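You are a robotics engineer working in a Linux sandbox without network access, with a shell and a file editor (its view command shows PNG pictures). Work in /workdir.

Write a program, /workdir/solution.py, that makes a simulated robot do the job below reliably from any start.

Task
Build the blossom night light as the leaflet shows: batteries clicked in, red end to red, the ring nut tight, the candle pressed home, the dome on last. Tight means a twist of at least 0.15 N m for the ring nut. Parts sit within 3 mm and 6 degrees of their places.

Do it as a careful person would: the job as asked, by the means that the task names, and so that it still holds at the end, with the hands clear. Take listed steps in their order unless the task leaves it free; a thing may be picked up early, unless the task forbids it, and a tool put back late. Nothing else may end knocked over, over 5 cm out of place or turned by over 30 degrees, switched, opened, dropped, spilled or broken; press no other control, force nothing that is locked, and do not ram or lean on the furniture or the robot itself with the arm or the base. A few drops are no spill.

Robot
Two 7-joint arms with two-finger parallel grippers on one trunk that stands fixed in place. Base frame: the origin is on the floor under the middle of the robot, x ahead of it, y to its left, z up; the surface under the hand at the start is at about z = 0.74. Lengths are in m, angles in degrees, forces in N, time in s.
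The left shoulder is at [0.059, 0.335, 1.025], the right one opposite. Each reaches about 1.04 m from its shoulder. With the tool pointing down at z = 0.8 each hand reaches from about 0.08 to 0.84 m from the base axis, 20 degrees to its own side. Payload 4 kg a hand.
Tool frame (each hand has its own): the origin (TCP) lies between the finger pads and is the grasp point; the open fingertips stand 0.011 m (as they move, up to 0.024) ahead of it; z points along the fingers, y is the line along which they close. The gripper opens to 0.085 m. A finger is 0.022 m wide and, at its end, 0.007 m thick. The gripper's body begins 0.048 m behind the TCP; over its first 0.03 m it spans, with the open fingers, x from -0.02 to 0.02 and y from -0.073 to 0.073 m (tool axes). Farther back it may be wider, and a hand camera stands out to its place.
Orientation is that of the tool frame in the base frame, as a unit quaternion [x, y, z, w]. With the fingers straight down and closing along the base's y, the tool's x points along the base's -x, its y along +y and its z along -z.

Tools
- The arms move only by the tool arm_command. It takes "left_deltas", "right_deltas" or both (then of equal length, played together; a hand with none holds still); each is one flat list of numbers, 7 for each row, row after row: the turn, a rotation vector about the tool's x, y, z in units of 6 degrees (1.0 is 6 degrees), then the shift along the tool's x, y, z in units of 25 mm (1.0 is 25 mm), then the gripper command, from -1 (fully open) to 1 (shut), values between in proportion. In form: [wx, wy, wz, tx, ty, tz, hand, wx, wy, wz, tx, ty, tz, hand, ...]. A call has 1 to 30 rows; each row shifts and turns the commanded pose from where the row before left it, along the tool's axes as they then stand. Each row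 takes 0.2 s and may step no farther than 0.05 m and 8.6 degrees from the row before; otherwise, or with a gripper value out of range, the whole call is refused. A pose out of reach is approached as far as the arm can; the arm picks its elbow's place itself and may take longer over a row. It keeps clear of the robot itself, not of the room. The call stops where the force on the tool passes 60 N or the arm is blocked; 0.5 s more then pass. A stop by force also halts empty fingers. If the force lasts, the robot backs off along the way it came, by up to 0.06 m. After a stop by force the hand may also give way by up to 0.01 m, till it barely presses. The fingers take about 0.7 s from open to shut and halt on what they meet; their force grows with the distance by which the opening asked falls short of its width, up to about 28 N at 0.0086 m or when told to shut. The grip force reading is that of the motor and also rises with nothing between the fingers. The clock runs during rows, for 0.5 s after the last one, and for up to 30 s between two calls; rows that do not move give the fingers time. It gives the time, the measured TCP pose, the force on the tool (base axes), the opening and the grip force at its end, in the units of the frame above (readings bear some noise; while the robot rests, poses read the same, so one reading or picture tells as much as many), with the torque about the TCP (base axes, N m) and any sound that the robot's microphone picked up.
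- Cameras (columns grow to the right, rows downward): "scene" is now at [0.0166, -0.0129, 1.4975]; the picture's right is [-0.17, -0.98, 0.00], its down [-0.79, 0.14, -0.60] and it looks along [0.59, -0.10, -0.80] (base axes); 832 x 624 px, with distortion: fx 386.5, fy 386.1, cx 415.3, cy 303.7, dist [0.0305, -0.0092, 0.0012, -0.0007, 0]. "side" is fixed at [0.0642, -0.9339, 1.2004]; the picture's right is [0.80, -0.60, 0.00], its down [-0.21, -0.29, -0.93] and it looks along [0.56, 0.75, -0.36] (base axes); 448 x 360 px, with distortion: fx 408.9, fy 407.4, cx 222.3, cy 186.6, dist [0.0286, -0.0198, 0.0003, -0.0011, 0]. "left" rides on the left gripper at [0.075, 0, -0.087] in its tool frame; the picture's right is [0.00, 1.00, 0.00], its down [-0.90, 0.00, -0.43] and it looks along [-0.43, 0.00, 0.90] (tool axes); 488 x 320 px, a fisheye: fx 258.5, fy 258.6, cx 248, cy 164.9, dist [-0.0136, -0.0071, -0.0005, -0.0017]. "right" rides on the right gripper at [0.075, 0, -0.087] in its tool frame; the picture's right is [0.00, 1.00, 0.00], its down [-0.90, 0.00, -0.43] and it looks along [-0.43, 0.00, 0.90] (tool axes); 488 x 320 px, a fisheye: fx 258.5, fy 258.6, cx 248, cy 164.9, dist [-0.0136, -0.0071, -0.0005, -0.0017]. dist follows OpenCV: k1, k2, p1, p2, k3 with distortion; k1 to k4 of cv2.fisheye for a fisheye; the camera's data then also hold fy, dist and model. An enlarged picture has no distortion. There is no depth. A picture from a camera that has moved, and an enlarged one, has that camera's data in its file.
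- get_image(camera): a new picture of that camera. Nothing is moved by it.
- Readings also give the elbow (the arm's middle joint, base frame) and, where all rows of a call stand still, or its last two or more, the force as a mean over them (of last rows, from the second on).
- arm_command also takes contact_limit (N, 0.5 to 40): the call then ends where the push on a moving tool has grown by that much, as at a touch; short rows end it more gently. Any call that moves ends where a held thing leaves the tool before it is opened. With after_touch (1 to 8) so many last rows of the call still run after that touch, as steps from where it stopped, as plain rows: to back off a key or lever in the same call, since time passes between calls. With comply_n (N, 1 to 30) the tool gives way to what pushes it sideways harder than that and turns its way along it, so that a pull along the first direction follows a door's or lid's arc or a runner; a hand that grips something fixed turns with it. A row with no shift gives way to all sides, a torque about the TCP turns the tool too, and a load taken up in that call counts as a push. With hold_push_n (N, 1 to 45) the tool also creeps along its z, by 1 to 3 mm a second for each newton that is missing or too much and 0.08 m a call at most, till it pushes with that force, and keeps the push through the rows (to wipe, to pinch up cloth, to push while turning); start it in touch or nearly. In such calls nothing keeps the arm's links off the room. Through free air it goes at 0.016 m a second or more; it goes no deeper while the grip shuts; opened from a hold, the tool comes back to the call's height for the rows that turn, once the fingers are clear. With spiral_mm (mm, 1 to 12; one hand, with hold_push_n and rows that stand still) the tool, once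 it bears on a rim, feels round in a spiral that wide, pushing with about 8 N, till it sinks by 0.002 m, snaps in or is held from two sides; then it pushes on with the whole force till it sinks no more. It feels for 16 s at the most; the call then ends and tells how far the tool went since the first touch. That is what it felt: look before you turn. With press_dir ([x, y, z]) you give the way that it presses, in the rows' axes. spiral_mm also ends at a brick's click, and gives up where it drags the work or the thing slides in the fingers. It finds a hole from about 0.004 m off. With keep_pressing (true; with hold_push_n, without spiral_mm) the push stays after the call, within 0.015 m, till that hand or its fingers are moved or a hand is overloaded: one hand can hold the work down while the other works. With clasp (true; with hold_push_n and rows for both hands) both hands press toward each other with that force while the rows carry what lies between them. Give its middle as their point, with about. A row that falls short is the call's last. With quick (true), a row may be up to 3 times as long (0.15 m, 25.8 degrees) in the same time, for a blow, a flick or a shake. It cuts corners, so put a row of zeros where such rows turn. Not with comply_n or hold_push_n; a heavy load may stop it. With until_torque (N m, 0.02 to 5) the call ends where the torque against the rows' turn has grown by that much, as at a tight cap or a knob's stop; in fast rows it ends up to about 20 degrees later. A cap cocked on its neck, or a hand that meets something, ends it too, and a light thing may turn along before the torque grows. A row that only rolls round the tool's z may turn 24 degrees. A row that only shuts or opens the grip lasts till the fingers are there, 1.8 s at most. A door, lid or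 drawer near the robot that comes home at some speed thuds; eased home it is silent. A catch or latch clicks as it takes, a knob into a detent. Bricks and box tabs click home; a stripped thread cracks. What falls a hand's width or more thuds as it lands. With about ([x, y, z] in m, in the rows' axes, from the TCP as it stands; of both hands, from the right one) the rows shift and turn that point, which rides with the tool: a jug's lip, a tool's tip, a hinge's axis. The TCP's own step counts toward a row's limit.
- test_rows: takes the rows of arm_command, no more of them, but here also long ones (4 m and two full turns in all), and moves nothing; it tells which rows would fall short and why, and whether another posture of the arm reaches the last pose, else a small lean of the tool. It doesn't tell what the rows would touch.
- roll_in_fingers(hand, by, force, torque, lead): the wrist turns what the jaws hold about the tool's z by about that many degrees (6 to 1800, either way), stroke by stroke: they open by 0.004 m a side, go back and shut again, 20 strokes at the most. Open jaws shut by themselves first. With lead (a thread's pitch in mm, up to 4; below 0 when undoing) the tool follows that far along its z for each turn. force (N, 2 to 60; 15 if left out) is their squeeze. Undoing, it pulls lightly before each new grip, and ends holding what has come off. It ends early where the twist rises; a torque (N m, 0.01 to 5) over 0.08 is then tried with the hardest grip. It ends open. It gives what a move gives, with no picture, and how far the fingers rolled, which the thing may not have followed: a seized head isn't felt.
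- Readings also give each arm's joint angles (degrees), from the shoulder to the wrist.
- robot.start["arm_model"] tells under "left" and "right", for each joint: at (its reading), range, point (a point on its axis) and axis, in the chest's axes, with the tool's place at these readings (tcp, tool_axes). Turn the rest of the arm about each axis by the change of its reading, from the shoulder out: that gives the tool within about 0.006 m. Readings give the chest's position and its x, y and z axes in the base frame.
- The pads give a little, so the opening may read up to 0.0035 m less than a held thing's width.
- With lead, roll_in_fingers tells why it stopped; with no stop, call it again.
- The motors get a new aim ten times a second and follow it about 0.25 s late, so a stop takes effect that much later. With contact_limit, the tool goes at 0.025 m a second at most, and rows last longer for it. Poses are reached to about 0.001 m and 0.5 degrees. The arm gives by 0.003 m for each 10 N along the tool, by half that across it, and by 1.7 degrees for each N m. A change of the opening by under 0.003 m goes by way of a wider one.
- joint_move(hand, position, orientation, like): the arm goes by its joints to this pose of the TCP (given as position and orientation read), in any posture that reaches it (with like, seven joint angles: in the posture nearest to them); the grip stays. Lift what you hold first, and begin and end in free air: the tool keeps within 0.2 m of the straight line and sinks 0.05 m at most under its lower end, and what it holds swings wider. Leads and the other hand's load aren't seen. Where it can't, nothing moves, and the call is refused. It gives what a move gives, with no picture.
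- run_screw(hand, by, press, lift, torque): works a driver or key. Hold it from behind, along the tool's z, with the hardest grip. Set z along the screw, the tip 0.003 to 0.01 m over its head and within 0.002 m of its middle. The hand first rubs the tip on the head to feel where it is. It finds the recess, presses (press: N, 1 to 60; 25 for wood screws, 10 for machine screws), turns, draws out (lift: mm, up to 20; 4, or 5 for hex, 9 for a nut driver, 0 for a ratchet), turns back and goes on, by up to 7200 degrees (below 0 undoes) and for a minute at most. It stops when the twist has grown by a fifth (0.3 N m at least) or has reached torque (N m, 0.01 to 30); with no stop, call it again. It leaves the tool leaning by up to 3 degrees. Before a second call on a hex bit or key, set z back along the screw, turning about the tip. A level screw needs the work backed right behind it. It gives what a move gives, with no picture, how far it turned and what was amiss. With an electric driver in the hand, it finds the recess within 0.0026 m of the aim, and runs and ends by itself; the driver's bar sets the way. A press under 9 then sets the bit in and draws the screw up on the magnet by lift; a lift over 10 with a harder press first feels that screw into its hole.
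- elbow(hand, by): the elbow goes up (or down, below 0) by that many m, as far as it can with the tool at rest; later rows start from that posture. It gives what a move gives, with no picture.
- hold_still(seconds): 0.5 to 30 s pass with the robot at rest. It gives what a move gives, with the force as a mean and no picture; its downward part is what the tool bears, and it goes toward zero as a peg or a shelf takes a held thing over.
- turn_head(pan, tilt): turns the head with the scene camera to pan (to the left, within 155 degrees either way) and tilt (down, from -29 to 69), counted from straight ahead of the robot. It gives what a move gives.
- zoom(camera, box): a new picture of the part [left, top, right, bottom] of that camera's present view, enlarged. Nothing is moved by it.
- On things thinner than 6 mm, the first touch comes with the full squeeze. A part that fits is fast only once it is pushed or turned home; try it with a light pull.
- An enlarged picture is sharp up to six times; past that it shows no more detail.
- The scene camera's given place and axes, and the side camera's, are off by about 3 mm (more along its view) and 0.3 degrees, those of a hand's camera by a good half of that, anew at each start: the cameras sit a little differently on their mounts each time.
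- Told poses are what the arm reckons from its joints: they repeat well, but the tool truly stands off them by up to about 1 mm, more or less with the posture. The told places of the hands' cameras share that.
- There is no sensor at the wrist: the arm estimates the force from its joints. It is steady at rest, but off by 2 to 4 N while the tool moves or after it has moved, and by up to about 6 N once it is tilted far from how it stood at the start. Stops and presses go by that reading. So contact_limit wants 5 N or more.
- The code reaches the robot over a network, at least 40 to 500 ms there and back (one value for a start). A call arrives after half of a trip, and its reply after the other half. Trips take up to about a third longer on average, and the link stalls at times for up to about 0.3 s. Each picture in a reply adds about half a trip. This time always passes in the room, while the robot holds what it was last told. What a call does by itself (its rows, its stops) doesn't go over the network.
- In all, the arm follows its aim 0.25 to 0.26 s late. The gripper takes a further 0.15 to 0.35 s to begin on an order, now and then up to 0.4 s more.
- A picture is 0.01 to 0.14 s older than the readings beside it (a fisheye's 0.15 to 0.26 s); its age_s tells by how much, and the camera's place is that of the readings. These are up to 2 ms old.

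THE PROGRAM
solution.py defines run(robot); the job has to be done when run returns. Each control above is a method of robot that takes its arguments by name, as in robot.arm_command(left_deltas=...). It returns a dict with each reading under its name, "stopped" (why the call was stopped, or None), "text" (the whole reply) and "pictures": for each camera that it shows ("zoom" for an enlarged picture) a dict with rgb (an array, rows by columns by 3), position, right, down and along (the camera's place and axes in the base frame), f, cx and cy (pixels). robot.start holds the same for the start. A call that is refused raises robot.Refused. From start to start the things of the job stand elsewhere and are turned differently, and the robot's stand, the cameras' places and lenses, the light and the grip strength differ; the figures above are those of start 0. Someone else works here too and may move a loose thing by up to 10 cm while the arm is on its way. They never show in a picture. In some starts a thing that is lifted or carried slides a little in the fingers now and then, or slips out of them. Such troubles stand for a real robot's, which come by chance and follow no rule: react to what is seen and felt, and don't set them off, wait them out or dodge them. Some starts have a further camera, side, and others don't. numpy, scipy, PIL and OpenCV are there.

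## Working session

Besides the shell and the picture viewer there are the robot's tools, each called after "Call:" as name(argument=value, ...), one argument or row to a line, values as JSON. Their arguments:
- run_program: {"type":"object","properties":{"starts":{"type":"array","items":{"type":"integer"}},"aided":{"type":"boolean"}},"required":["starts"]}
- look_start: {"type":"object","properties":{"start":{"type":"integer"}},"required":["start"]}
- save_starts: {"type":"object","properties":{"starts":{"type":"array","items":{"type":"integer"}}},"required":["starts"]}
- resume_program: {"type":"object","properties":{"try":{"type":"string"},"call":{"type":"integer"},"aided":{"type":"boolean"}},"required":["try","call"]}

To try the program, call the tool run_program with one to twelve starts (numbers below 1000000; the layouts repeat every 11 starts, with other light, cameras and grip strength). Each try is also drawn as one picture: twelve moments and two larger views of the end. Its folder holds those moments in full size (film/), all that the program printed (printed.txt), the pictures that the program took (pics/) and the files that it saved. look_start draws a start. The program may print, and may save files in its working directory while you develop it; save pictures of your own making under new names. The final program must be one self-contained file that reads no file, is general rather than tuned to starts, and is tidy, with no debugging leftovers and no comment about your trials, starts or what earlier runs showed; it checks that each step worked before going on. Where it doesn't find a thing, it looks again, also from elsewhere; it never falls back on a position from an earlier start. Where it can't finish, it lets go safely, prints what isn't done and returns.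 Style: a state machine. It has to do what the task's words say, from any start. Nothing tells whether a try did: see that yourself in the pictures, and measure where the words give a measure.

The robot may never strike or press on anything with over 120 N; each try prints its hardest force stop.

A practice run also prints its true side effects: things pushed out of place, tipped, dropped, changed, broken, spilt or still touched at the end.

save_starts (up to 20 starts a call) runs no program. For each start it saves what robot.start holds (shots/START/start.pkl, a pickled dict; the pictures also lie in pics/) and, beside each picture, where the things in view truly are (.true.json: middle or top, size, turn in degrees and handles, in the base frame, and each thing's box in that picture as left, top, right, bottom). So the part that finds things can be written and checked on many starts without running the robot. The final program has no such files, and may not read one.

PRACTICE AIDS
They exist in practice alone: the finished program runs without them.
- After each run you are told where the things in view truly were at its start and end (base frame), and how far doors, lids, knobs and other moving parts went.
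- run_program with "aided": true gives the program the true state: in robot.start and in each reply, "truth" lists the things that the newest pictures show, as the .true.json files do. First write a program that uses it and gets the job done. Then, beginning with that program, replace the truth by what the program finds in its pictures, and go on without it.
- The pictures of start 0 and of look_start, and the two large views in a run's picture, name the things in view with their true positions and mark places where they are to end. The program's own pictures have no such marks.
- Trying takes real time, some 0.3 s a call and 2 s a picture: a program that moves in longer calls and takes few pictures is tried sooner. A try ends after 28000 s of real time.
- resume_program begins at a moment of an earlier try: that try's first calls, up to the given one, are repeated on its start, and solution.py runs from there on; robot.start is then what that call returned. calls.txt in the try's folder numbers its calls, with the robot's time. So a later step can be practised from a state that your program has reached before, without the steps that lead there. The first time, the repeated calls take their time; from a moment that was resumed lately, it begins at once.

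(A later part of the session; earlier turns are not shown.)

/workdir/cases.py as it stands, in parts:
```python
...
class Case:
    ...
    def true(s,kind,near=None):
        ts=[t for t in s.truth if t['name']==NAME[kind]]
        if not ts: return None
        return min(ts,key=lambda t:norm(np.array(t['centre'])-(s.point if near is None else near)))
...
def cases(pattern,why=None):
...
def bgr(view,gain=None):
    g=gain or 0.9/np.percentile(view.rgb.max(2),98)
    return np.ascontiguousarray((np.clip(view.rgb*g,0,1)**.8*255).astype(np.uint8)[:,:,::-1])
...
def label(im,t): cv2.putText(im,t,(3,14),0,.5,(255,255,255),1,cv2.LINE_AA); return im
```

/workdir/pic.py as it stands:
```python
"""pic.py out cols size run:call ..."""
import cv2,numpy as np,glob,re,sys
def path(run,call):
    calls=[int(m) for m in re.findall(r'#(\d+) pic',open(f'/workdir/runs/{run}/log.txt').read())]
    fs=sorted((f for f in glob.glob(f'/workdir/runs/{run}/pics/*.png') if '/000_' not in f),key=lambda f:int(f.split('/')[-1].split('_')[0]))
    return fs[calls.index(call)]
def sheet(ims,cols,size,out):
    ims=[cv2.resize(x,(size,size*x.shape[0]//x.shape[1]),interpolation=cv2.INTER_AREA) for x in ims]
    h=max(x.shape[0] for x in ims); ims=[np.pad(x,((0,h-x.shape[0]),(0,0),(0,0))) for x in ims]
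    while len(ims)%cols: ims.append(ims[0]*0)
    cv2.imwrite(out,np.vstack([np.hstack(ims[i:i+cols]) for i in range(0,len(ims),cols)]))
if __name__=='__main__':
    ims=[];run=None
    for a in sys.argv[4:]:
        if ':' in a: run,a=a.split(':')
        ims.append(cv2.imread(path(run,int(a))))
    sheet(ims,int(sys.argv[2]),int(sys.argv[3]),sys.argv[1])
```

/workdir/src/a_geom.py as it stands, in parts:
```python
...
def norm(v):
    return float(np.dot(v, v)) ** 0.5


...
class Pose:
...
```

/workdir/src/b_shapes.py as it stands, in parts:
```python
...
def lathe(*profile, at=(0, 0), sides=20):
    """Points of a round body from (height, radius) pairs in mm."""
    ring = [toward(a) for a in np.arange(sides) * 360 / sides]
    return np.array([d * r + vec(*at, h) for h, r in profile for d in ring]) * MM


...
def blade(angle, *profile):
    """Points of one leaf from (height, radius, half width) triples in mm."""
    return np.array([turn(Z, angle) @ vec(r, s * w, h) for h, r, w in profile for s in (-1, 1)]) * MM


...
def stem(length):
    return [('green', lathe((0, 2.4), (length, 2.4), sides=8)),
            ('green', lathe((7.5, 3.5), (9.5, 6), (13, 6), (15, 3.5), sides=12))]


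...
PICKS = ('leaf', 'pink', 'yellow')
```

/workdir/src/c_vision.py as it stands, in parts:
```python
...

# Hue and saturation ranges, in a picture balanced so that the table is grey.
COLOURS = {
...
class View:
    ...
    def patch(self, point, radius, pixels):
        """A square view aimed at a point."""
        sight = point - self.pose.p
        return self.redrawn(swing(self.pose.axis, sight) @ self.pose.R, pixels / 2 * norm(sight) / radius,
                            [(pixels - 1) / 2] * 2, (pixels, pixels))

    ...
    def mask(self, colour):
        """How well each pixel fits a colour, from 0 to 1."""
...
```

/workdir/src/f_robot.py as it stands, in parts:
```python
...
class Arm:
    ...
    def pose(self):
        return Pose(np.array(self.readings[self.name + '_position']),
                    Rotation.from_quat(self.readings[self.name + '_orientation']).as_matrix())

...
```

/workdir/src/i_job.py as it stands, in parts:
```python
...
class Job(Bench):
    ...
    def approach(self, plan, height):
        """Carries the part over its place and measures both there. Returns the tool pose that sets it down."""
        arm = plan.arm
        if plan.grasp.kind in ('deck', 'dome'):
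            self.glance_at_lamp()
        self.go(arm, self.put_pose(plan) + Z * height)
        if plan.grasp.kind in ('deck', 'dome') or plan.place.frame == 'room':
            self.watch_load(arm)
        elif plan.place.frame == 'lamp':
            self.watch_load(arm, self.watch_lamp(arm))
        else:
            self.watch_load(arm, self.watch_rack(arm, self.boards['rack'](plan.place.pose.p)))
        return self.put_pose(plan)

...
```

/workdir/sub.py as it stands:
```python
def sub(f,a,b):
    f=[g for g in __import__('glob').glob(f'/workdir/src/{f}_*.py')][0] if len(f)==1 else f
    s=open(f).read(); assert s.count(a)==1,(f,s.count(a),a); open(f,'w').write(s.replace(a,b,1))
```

```bash
cd /workdir; python3 - <<'E'
from sub import sub
sub('b','''    return [('green', lathe((0, 2.4), (length, 2.4), sides=8)),
            ('green', lathe((7.5, 3.5), (9.5, 6), (13, 6), (15, 3.5), sides=12))]''','''    return [('green', lathe((0, 1.3), (1.5, 2.4), (length, 2.4), sides=8)),
            ('green', lathe((10.5, 5.4), (12.5, 5.4), (15, 2.4), sides=12))]''')
sub('b',"lathe((40, 6), (43, 14), (47, 19.8))),","lathe((40, 6), (43, 14), (45.3, 17.7), (48, 20.3))),\n                      ")
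sub('b','''    'leaf': stem(22) + [('green', blade(a, (21, 1, 2), (26, 6, 7), (30, 11, 6), (35, 17, 0))) for a in (0, 120, 240)]
    + [('green', blade(a, (22, 1, 2), (30, 3.5, 6), (37, 6.5, 5.5), (44, 11, 0))) for a in (60, 180, 300)],
''','''    'leaf': stem(25) + [('green', blade(a, *OUTER_LEAF)) for a in (0, 120, 240)]
    + [('green', blade(a, *INNER_LEAF)) for a in (60, 180, 300)],
''')
sub('b','''KNOB = ''','''OUTER_LEAF = (23.2, 1.1, 1.1), (28, 4.5, 4.5), (32.5, 8, 6.7), (33.7, 11, 0), (36.3, 12, 5), (40.7, 16.5, 0)
INNER_LEAF = (23, 1, 1.5), (29.3, 2.6, 4.7), (34.4, 4.3, 6.1), (35.8, 9.4, 0), (39.6, 7.6, 4.3), (44, 10.4, 0)
KNOB = ''')
sub('b',"('flame', lathe((63, 2.5), (70, 4), (77, 3), (85, 0.5)))]","('flame', lathe((63, 1.5), (69, 3.4), (76, 2.8), (85, 0.3)))]")
E
cat > t1.py <<'E'
from cases import *
def hsv(p):
    p.mask('seen'); return p.masks['hue'],p.masks['saturation'],p.masks['value']
def heat(x,lo,hi): return cv2.applyColorMap((np.clip((x-lo)/(hi-lo),0,1)*255).astype(np.uint8),cv2.COLORMAP_TURBO)
rows=[[],[],[],[],[],[]]
cs=[c for c in cases('015*') if c.cam!='scene' and ((c.held and c.held[0]=='candle') or ('measure' in c.why and c.true('candle') and norm(np.array(c.true('candle')['centre'])-c.point)<.04))]
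for c in cs[1::2][:6]:
    v=c.view; p=v.patch(np.array(c.true('candle')['centre']),.04,250); h,s,val=hsv(p)
    rows[0].append(label(bgr(p),c.tag)); rows[1].append(heat(s,0,.6)); rows[2].append(heat(h,10,60))
cs=[c for c in cases('015*','watch_lamp') if c.held and c.held[0] in PICKS]
for c in [cs[i] for i in (3,9,18,21,24,30)]:
    v=c.view; pose=c.tool@Pose(*c.held[1]); p=v.patch(pose(Z*.015),.03,250); h,s,val=hsv(p)
    rows[3].append(label(bgr(p),c.tag)); rows[4].append(heat(s,0.2,.7)); rows[5].append(heat(h,70,130))
sheet(sum(rows,[]),6,220,'v/a.png')
E
python3 t1.py
```

```text
(no output)
```

View /workdir/v/a.png

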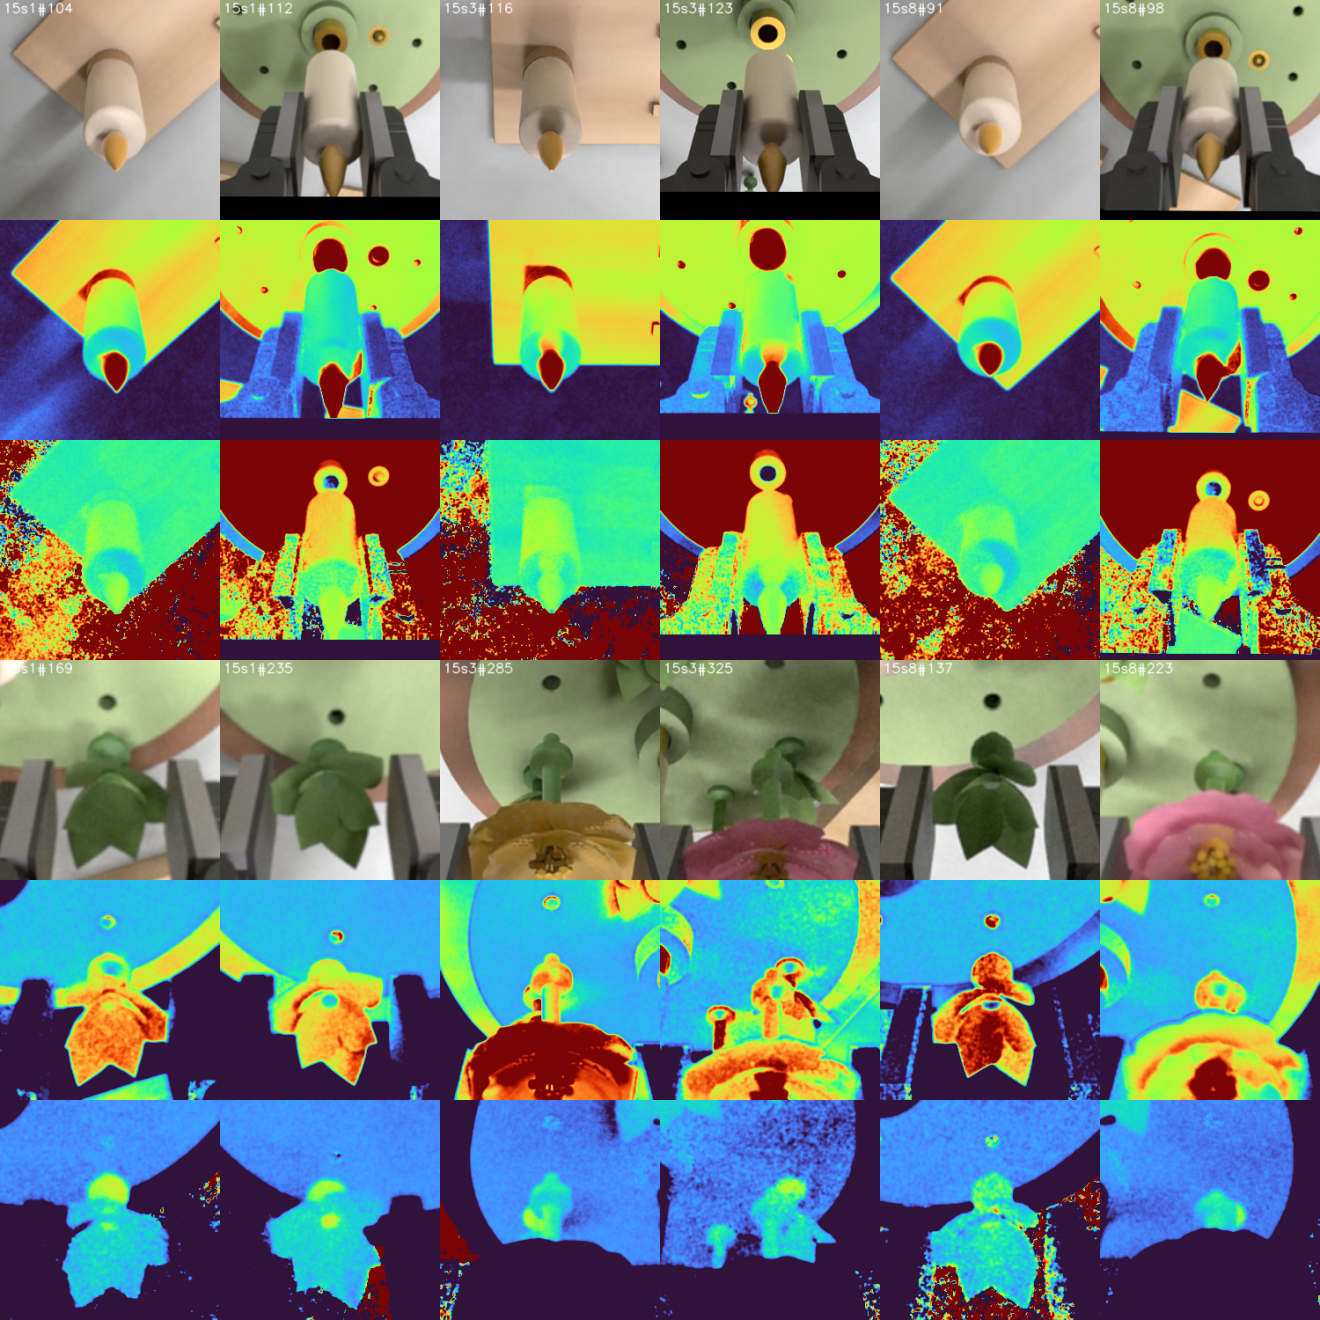

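```bash
cd /workdir && ls && wc -l src/*
```

```text
build.py
cases.py
col.py
dev.py
e1.py
e2.py
e3.py
e4.py
e5.py
e6.py
lay.py
lg.sh
lib.py
mont.py
mos.py
ov.py
pic.py
pics
pl.sh
runs
shots
solution.py
src
start0
sub.py
t1.py
t_b.py
t_col.py
t_plan.py
t_shape.py
t_sur.py
v
  111 src/a_geom.py
   84 src/b_shapes.py
  224 src/c_vision.py
  232 src/d_find.py
  122 src/e_room.py
  258 src/f_robot.py
  133 src/g_plan.py
  237 src/h_bench.py
  410 src/i_job.py
 1811 total
```

```bash
cd /workdir && cat src/a_geom.py src/b_shapes.py src/c_vision.py
```

```text
"""Builds the blossom night light with a two-armed robot.

The head camera finds the parts, the hand cameras measure each one before it is gripped, while it is held and after
it is let go, and a small planner picks the hand, the grip and, where needed, a stop on the way. Lengths are in
metres and angles in degrees, in the robot's base frame, unless a name says otherwise.
"""
import enum
import functools
import itertools
from dataclasses import dataclass, field

import cv2
import numpy as np
from scipy import ndimage, optimize
from scipy.spatial.transform import Rotation

# ---------------------------------------------------------------------------------------------------- geometry

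MM = 0.001
TABLE = 0.74
X, Y, Z = np.eye(3)


def vec(*values):
    return np.array(values, float)


def norm(v):
    return float(np.dot(v, v)) ** 0.5


def cross(a, b):
    return vec(a[1] * b[2] - a[2] * b[1], a[2] * b[0] - a[0] * b[2], a[0] * b[1] - a[1] * b[0])


def unit(v):
    return np.asarray(v, float) / max(norm(v), 1e-12)


def flat(v):
    return vec(v[0], v[1], 0)


def level(v, height):
    return vec(v[0], v[1], height)


def wrap(angle, period=360):
    return (angle + period / 2) % period - period / 2


def heading(v):
    return float(np.degrees(np.arctan2(v[1], v[0])))


def toward(angle):
    return vec(np.cos(np.radians(angle)), np.sin(np.radians(angle)), 0)


def between(a, b):
    return float(np.degrees(np.arctan2(norm(cross(a, b)), np.dot(a, b))))


def turn(axis, angle):
    return cv2.Rodrigues(unit(axis) * np.radians(angle))[0]


def swing(a, b):
    """The least rotation that takes direction a to direction b."""
    axis = cross(a, b)
    return turn(axis if norm(axis) > 1e-9 else X, between(a, b))


@dataclass
class Pose:
    p: np.ndarray
    R: np.ndarray = field(default_factory=lambda: np.eye(3))

    def __matmul__(self, other):
        return Pose(self.p + self.R @ other.p, self.R @ other.R)

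    def __call__(self, points):
        return np.asarray(points, float) @ self.R.T + self.p

    def __add__(self, shift):
        return Pose(self.p + shift, self.R)

    def inverse(self):
        return Pose(-self.R.T @ self.p, self.R.T)

    def turned(self, rotation, pivot=None):
        pivot = self.p if pivot is None else pivot
        return Pose(pivot + rotation @ (self.p - pivot), rotation @ self.R)

    @property
    def axis(self):
        return self.R[:, 2]

    @property
    def yaw(self):
        return heading(self.R[:, 0])

    @property
    def tilt(self):
        return between(self.axis, Z)


def upright(position, yaw=0.0):
    return Pose(np.asarray(position, float), turn(Z, yaw))


# ------------------------------------------------------------------------------------------------------ shapes
# Each thing is drawn as coloured convex pieces in its own frame: the origin under its foot and z along its axis.
# A battery's z runs from its middle to its red end. The base's y points at its red plates.

RIM_TOP = 30 * MM
POST_TOP = 64 * MM
DECK_TOP = 10 * MM
RACK_TOP = 18 * MM
REST_TOP = 6 * MM
PICK_DEPTH = 10 * MM
SOCKET_FLOOR = 8 * MM
KEY = vec(0, -30, 0) * MM
HOLDERS = [vec(x, 0, 21) * MM for x in (-36, 36)]
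LEAF_HOLES = [toward(a) * 54 * MM + Z * DECK_TOP for a in (0, 90, 180, 270)]
BLOSSOM_HOLES = [toward(a) * 50.5 * MM + Z * DECK_TOP for a in (45, 135, 225, 315)]
DECK_HOLES = LEAF_HOLES + BLOSSOM_HOLES
DECK_PATTERN = ['leaf'] * 4 + ['pink', 'yellow', 'pink', 'yellow']
RACK_HOLES = [vec(x, y, 0) * MM + Z * RACK_TOP for x in (-96, -32, 32, 96) for y in (-34, 34)]
HOLES = {'deck': np.array(DECK_HOLES), 'rack': np.array(RACK_HOLES)}


def lathe(*profile, at=(0, 0), sides=20):
    """Points of a round body from (height, radius) pairs in mm."""
    ring = [toward(a) for a in np.arange(sides) * 360 / sides]
    return np.array([d * r + vec(*at, h) for h, r in profile for d in ring]) * MM


def block(xs, ys, zs):
    return np.array(list(itertools.product(xs, ys, zs)), float) * MM


def tube(colour, inner, outer, low, high, sides=12):
    angles = np.arange(sides + 1) * 360 / sides
    return [(colour, np.array([toward(a) * r + Z * h for a in pair for r in (inner, outer) for h in (low, high)]) * MM)
            for pair in zip(angles, angles[1:])]


def blade(angle, *profile):
    """Points of one leaf from (height, radius, half width) triples in mm."""
    return np.array([turn(Z, angle) @ vec(r, s * w, h) for h, r, w in profile for s in (-1, 1)]) * MM


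def pits(holes):
    return [('pit', lathe((0, 2.9), sides=12) + hole) for hole in holes]


def stem(length):
    return [('green', lathe((0, 1.3), (1.5, 2.4), (length, 2.4), sides=8)),
            ('green', lathe((10.5, 5.4), (12.5, 5.4), (15, 2.4), sides=12))]


def blossom(colour):
    return stem(33) + [('green', lathe((32, 2.4), (38.5, 5.5), sides=8)),
                       (colour, lathe((40, 6), (43, 14), (45.3, 17.7), (48, 20.3))),
                       (colour, lathe((44, 10), (50.5, 14.5)))]


OUTER_LEAF = (23.2, 1.1, 1.1), (28, 4.5, 4.5), (32.5, 8, 6.7), (33.7, 11, 0), (36.3, 12, 5), (40.7, 16.5, 0)
INNER_LEAF = (23, 1, 1.5), (29.3, 2.6, 4.7), (34.4, 4.3, 6.1), (35.8, 9.4, 0), (39.6, 7.6, 4.3), (44, 10.4, 0)
KNOB = [('walnut', lathe((131, 8), (139, 13), (150, 13), (155, 10)))]
SHAPES = {
    'pink': blossom('pink'),
    'yellow': blossom('gold'),
    'leaf': stem(25) + [('green', blade(a, *OUTER_LEAF)) for a in (0, 120, 240)]
    + [('green', blade(a, *INNER_LEAF)) for a in (60, 180, 300)],
    'battery': [('dark', lathe((-25, 7), (10, 7), sides=12)), ('red', lathe((10, 7), (24, 7), sides=12))],
    'nut': tube('gold', 9.7, 16, 0, 11),
    'candle': [('cream', lathe((12, 10.5), (62, 10.5))), ('flame', lathe((63, 1.5), (69, 3.4), (76, 2.8), (85, 0.3)))],
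    'deck': [('lime', lathe((0, 75), (10, 75), sides=48))],
    'deck marks': pits(DECK_HOLES) + [('gold', lathe((10, 5.5), at=(0, -30), sides=12))],
    'rack marks': pits(RACK_HOLES),
    'rim': [('walnut', lathe((28, 90), (30, 90), sides=48))],
    'base': [('red', block((x - 10, x + 10), (27, 29.5), (14, 29))) for x in (-36, 36)]
    + tube('gold', 5, 9, 63.5, 64) + [('gold', lathe((41, 2.5), (42, 2.5), at=(0, -30), sides=8))],
    'post': [('gold', lathe((14, 10), (64, 10))), ('gold', lathe((14, 4), (43, 4), at=(0, -30)))],
    'knob': KNOB,
    'dome': KNOB + tube('gold', 78, 81, 0, 4, sides=24),
    'rack': [('pine', block((-118, 118), (-56, 56), (0, 18)))],
    'rest': [('pine', block((-115, 115), (-37.5, 37.5), (0, 6)))],
    'leaflet': [('paper', vec([0, 210, 5], [0, -210, 5], [185, -210, 265], [185, 210, 265]) * MM)],
}
PICKS = ('leaf', 'pink', 'yellow')


# ------------------------------------------------------------------------------------------------------ vision

# Hue and saturation ranges, in a picture balanced so that the table is grey.
COLOURS = {
    'pink': (-34, -7, 0.22, 0.8), 'red': (-7, 9, 0.52, 2), 'walnut': (9, 25, 0.24, 0.92), 'pine': (25, 35, 0.26, 0.57),
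    'gold': (34, 52, 0.47, 2), 'lime': (66, 125, 0.16, 2), 'green': (70, 125, 0.37, 2), 'cream': (18, 52, 0.1, 0.28),
    'flame': (28, 44, 0.57, 2), 'paper': (-40, 45, 0.045, 0.16),
}


def ramp(value, width):
    return np.clip(value / width + 0.5, 0, 1)


def blur(image, sigma):
    return cv2.GaussianBlur(image, (0, 0), sigma)


class View:
    """A colour-balanced picture without distortion. Its pose has x to the right, y down and z along the view."""

    def __init__(self, rgb, pose, focal, centre):
        self.rgb, self.pose, self.focal, self.centre = rgb, pose, focal, np.asarray(centre, float)
        self.size = rgb.shape[1::-1]
        self.masks = {}
        self.hidden = []

    @property
    def matrix(self):
        return vec([self.focal, 0, self.centre[0]], [0, self.focal, self.centre[1]], [0, 0, 1]) @ self.pose.R.T

    def project(self, points):
        local = (np.asarray(points) - self.pose.p) @ self.pose.R
        return self.focal * local[..., :2] / np.maximum(local[..., 2:], MM) + self.centre

    def ray(self, pixel):
        return unit(self.pose.R @ vec(*(np.asarray(pixel) - self.centre), self.focal))

    def at_height(self, pixel, height):
        ray = self.ray(pixel)
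        return self.pose.p + ray * (height - self.pose.p[2]) / ray[2]

    def shows(self, point, margin=0):
        pixel = self.project(point)
        return bool(np.all(pixel > margin) and np.all(pixel < np.array(self.size) - margin))

    def redrawn(self, rotation, focal, centre, size):
        """The same picture as another camera at the same place would take it; black where nothing is seen."""
        other = View(np.zeros((size[1], size[0], 3), np.float32), Pose(self.pose.p, rotation), focal, centre)
        source = blur(self.rgb, 0.5 * self.focal / focal) if self.focal > 1.3 * focal else self.rgb
        other.hidden = self.hidden
        other.rgb = cv2.warpPerspective(source, other.matrix @ np.linalg.inv(self.matrix), tuple(size))
        return other

    def patch(self, point, radius, pixels):
        """A square view aimed at a point."""
        sight = point - self.pose.p
        return self.redrawn(swing(self.pose.axis, sight) @ self.pose.R, pixels / 2 * norm(sight) / radius,
                            [(pixels - 1) / 2] * 2, (pixels, pixels))

    def overhead(self, middle, half, step):
        """The level plane through a point as a map with x up and y to the left."""
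        size = (int(2 * half[1] / step), int(2 * half[0] / step))
        offset = (middle - self.pose.p) / step
        centre = (np.array(size) - 1) / 2 + vec(offset[1], offset[0])
        return self.redrawn(np.column_stack([-Y, -X, -Z]), -offset[2], centre, size)

    def mask(self, colour):
        """How well each pixel fits a colour, from 0 to 1."""
        if not self.masks:
            hue, saturation, value = cv2.split(cv2.cvtColor(blur(self.rgb, 0.7), cv2.COLOR_RGB2HSV))
            seen = cv2.erode((self.rgb.max(2) > 0).astype(np.float32), np.ones((5, 5)))
            self.masks = {'hue': (hue + 90) % 360 - 90, 'saturation': saturation * value / (value + 0.004),
                          'value': value, 'seen': seen}
        if colour not in self.masks:
            self.masks[colour] = self.classify(colour).astype(np.float32) * self.masks['seen']
        return self.masks[colour]

    def classify(self, colour):
        hue, saturation, value = (self.masks[name] for name in ('hue', 'saturation', 'value'))
        if colour == 'grey':
            return ramp(0.09 - saturation, 0.04) * (1 - self.mask('dark'))
        if colour == 'dark':
            return ramp(0.5 - self.shade(40 * MM), 0.15) * ramp(0.35 - saturation, 0.15)
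        if colour == 'pit':
            return ramp(0.68 - self.shade(9 * MM), 0.25)
        low, high, pale, vivid = COLOURS[colour]
        return ramp(np.minimum(hue - low, high - hue), 3) * ramp(np.minimum(saturation - pale, vivid - saturation),
                                                                  min(0.07, pale))

    def shade(self, width):
        """Each pixel's brightness as a share of that around it, for dark spots up to a width."""
        size = int(width * self.focal * max(-self.pose.axis[2], 0.6) / max(self.pose.p[2] - TABLE - 0.03, 0.08)) | 1
        value = self.masks['value']
        return value / (cv2.morphologyEx(blur(value, 1), cv2.MORPH_CLOSE, np.ones((size, size))) + 1e-3)

    def blobs(self, colour, least, most, skip=None):
        """Pixel centres of the patches of a colour whose area on the table is in a range (mm²), largest first."""
        mask = (self.mask(colour) > 0.5) & ~self.outline(self.hidden)
        mask = cv2.morphologyEx((mask if skip is None else mask & ~skip).astype(np.uint8), cv2.MORPH_CLOSE,
                                np.ones((3, 3)))
        _, _, stats, centres = cv2.connectedComponentsWithStats(mask)
        areas = stats[1:, cv2.CC_STAT_AREA] * ((self.pose.p[2] - TABLE) / self.focal / MM) ** 2
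        return [centres[i + 1] for i in np.argsort(-areas) if least <= areas[i] <= most]

    def outline(self, pieces, grow=0):
        """The pixels covered by convex pieces, each given as points in the room."""
        canvas = np.zeros(self.size[::-1], np.uint8)
        for points in pieces:
            cv2.fillConvexPoly(canvas, cv2.convexHull(self.project(points).round().astype(np.int32)), 1)
        return cv2.dilate(canvas, np.ones((2 * grow + 1,) * 2)) > 0


def pieces_of(kind, pose):
    return [pose(points) for _, points in SHAPES[kind]]


def hull_of(kind, pose):
    """The pieces of a thing, made a little larger."""
    return [np.vstack([piece + d * 2 * MM for d in (X, -X, Y, -Y)]) for piece in pieces_of(kind, pose)]


def stitched(views):
    """One overhead map of the table from several views out of the same place."""
    maps = [view.overhead(vec(0.63, -0.05, TABLE), (0.45, 0.68), MM) for view in views]
    for other in maps[1:]:
        seen = cv2.erode((other.rgb.max(2) > 0).astype(np.uint8), np.ones((5, 5))) > 0
        maps[0].rgb[seen] = other.rgb[seen]
    return maps[0]


def filled(mask, gap):
    """A soft mask with its narrow gaps and its holes closed."""
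    disc = cv2.getStructuringElement(cv2.MORPH_ELLIPSE, (gap, gap))
    solid = ndimage.binary_fill_holes(cv2.morphologyEx((mask > 0.5).astype(np.uint8), cv2.MORPH_CLOSE, disc))
    return np.maximum(mask, cv2.erode(solid.astype(np.float32), np.ones((3, 3))))


class Match:
    """Compares the drawing of a thing with the colours in one view."""

    def __init__(self, kind, view, pose, margin=12 * MM, pixels=96, hidden=()):
        self.pieces = SHAPES[kind]
        self.colours = sorted({colour for colour, _ in self.pieces})
        self.points = np.vstack([points for _, points in self.pieces])
        self.ends = np.cumsum([0] + [len(points) for _, points in self.pieces])
        self.middles = np.array([points.mean(0) for _, points in self.pieces])
        middle = (self.points.min(0) + self.points.max(0)) / 2
        radius = np.linalg.norm(self.points - middle, axis=1).max() + margin
        self.view = view.patch(pose(middle), radius, 2 * pixels)
        self.step = radius / pixels * 2
        self.kind, self.pixels = kind, pixels
        masks = [self.view.mask(colour) for colour in self.colours]
        if kind not in ('nut', 'dome', 'base'):
            masks = [mask if colour in ('green', 'pit') else filled(mask, 7) for colour, mask in zip(self.colours, masks)]
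        self.seen = self.shrink(self.view.mask('seen') * ~self.view.outline([*hidden, *view.hidden], 2))
        self.observed = self.shrink(np.dstack(masks)) * self.seen

    def shrink(self, image):
        small = cv2.resize(image.astype(np.float32), (self.pixels,) * 2, interpolation=cv2.INTER_AREA)
        return small.reshape(self.pixels, self.pixels, -1)

    def draw(self, pose):
        corners = (self.view.project(pose(self.points)) * 16).round().clip(-1e6, 1e6).astype(np.int32)
        canvas = np.zeros((2 * self.pixels, 2 * self.pixels, len(self.colours)), np.uint8)
        for i in np.argsort(-np.linalg.norm(pose(self.middles) - self.view.pose.p, axis=1)):
            paint = [255 * (colour == self.pieces[i][0]) for colour in self.colours]
            cv2.fillConvexPoly(canvas, cv2.convexHull(corners[self.ends[i]:self.ends[i + 1]]), paint, cv2.LINE_8, 4)
        return self.shrink(canvas) / 255 * self.seen

    def misfit(self, pose, sigma):
        return blur(self.draw(pose) - self.observed, sigma).ravel()

    def doubt(self, pose, sigma):
        """The misfit that is to be expected from an outline that is off by a third of a millimetre."""
        edges = np.gradient(blur(self.draw(pose), sigma), axis=(0, 1))
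        return norm(np.ravel(edges)) * 0.25 * MM / self.step

    def score(self, pose):
        """1 where the drawing covers its colours and nothing else, 0 where it is beside them."""
        drawn = self.draw(pose)
        near = cv2.dilate(drawn.max(2), np.ones((7, 7)))[..., None]
        return float(np.minimum(drawn, self.observed).sum() / (np.maximum(drawn, self.observed * near).sum() + 1))


def shifts(*directions):
    """Freedoms of a fit: shifts, each as long as it is uncertain."""
    return [(np.asarray(d, float), np.zeros(3)) for d in directions]


def turns(*axes):
    """Freedoms of a fit: turns about axes, each as long (degrees) as it is uncertain."""
    return [(np.zeros(3), np.radians(a)) for a in axes]


def fit(matches, pose, freedoms, pivot=None, sigmas=(4, 4, 2, 2, 1, 1, 1)):
    """Moves a pose within its freedoms until its drawing lies on the pictures. Returns the pose and its score."""
    moves, spins = (np.array(part) for part in zip(*freedoms))
    pivot = pose.p if pivot is None else pivot
    lever = np.linalg.norm(pose(matches[0].points) - pivot, axis=1).max()
    probes = matches[0].step / (np.linalg.norm(moves, axis=1) + lever * np.linalg.norm(spins, axis=1))

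    def moved(amounts):
        return pose.turned(cv2.Rodrigues(amounts @ spins)[0], pivot) + amounts @ moves

    def misfit(amounts, sigma):
        return np.concatenate([match.misfit(moved(amounts), sigma) for match in matches] + [doubt * amounts])

    amounts = np.zeros(len(freedoms))
    for sigma in sigmas:
        doubt = max(match.doubt(moved(amounts), sigma) for match in matches) + 0.1
        error = misfit(amounts, sigma)
        slopes = np.array([(misfit(amounts + probe, sigma) - misfit(amounts - probe, sigma)) / (2 * probe.sum())
                           for probe in np.diag(probes * max(0.6, sigma / 2))])
        step = -np.linalg.solve(slopes @ slopes.T, slopes @ error)
        amounts = min((amounts + k * step for k in (0, 0.5, 1, 1.7)), key=lambda a: norm(misfit(a, sigma)))
    return moved(amounts), float(np.mean([match.score(moved(amounts)) for match in matches]))


def sliding(reach=20 * MM, yaw=0):
    """Freedoms of a thing that stays on its support."""
    return shifts(X * reach, Y * reach) + (turns(Z * yaw) if yaw else [])
```

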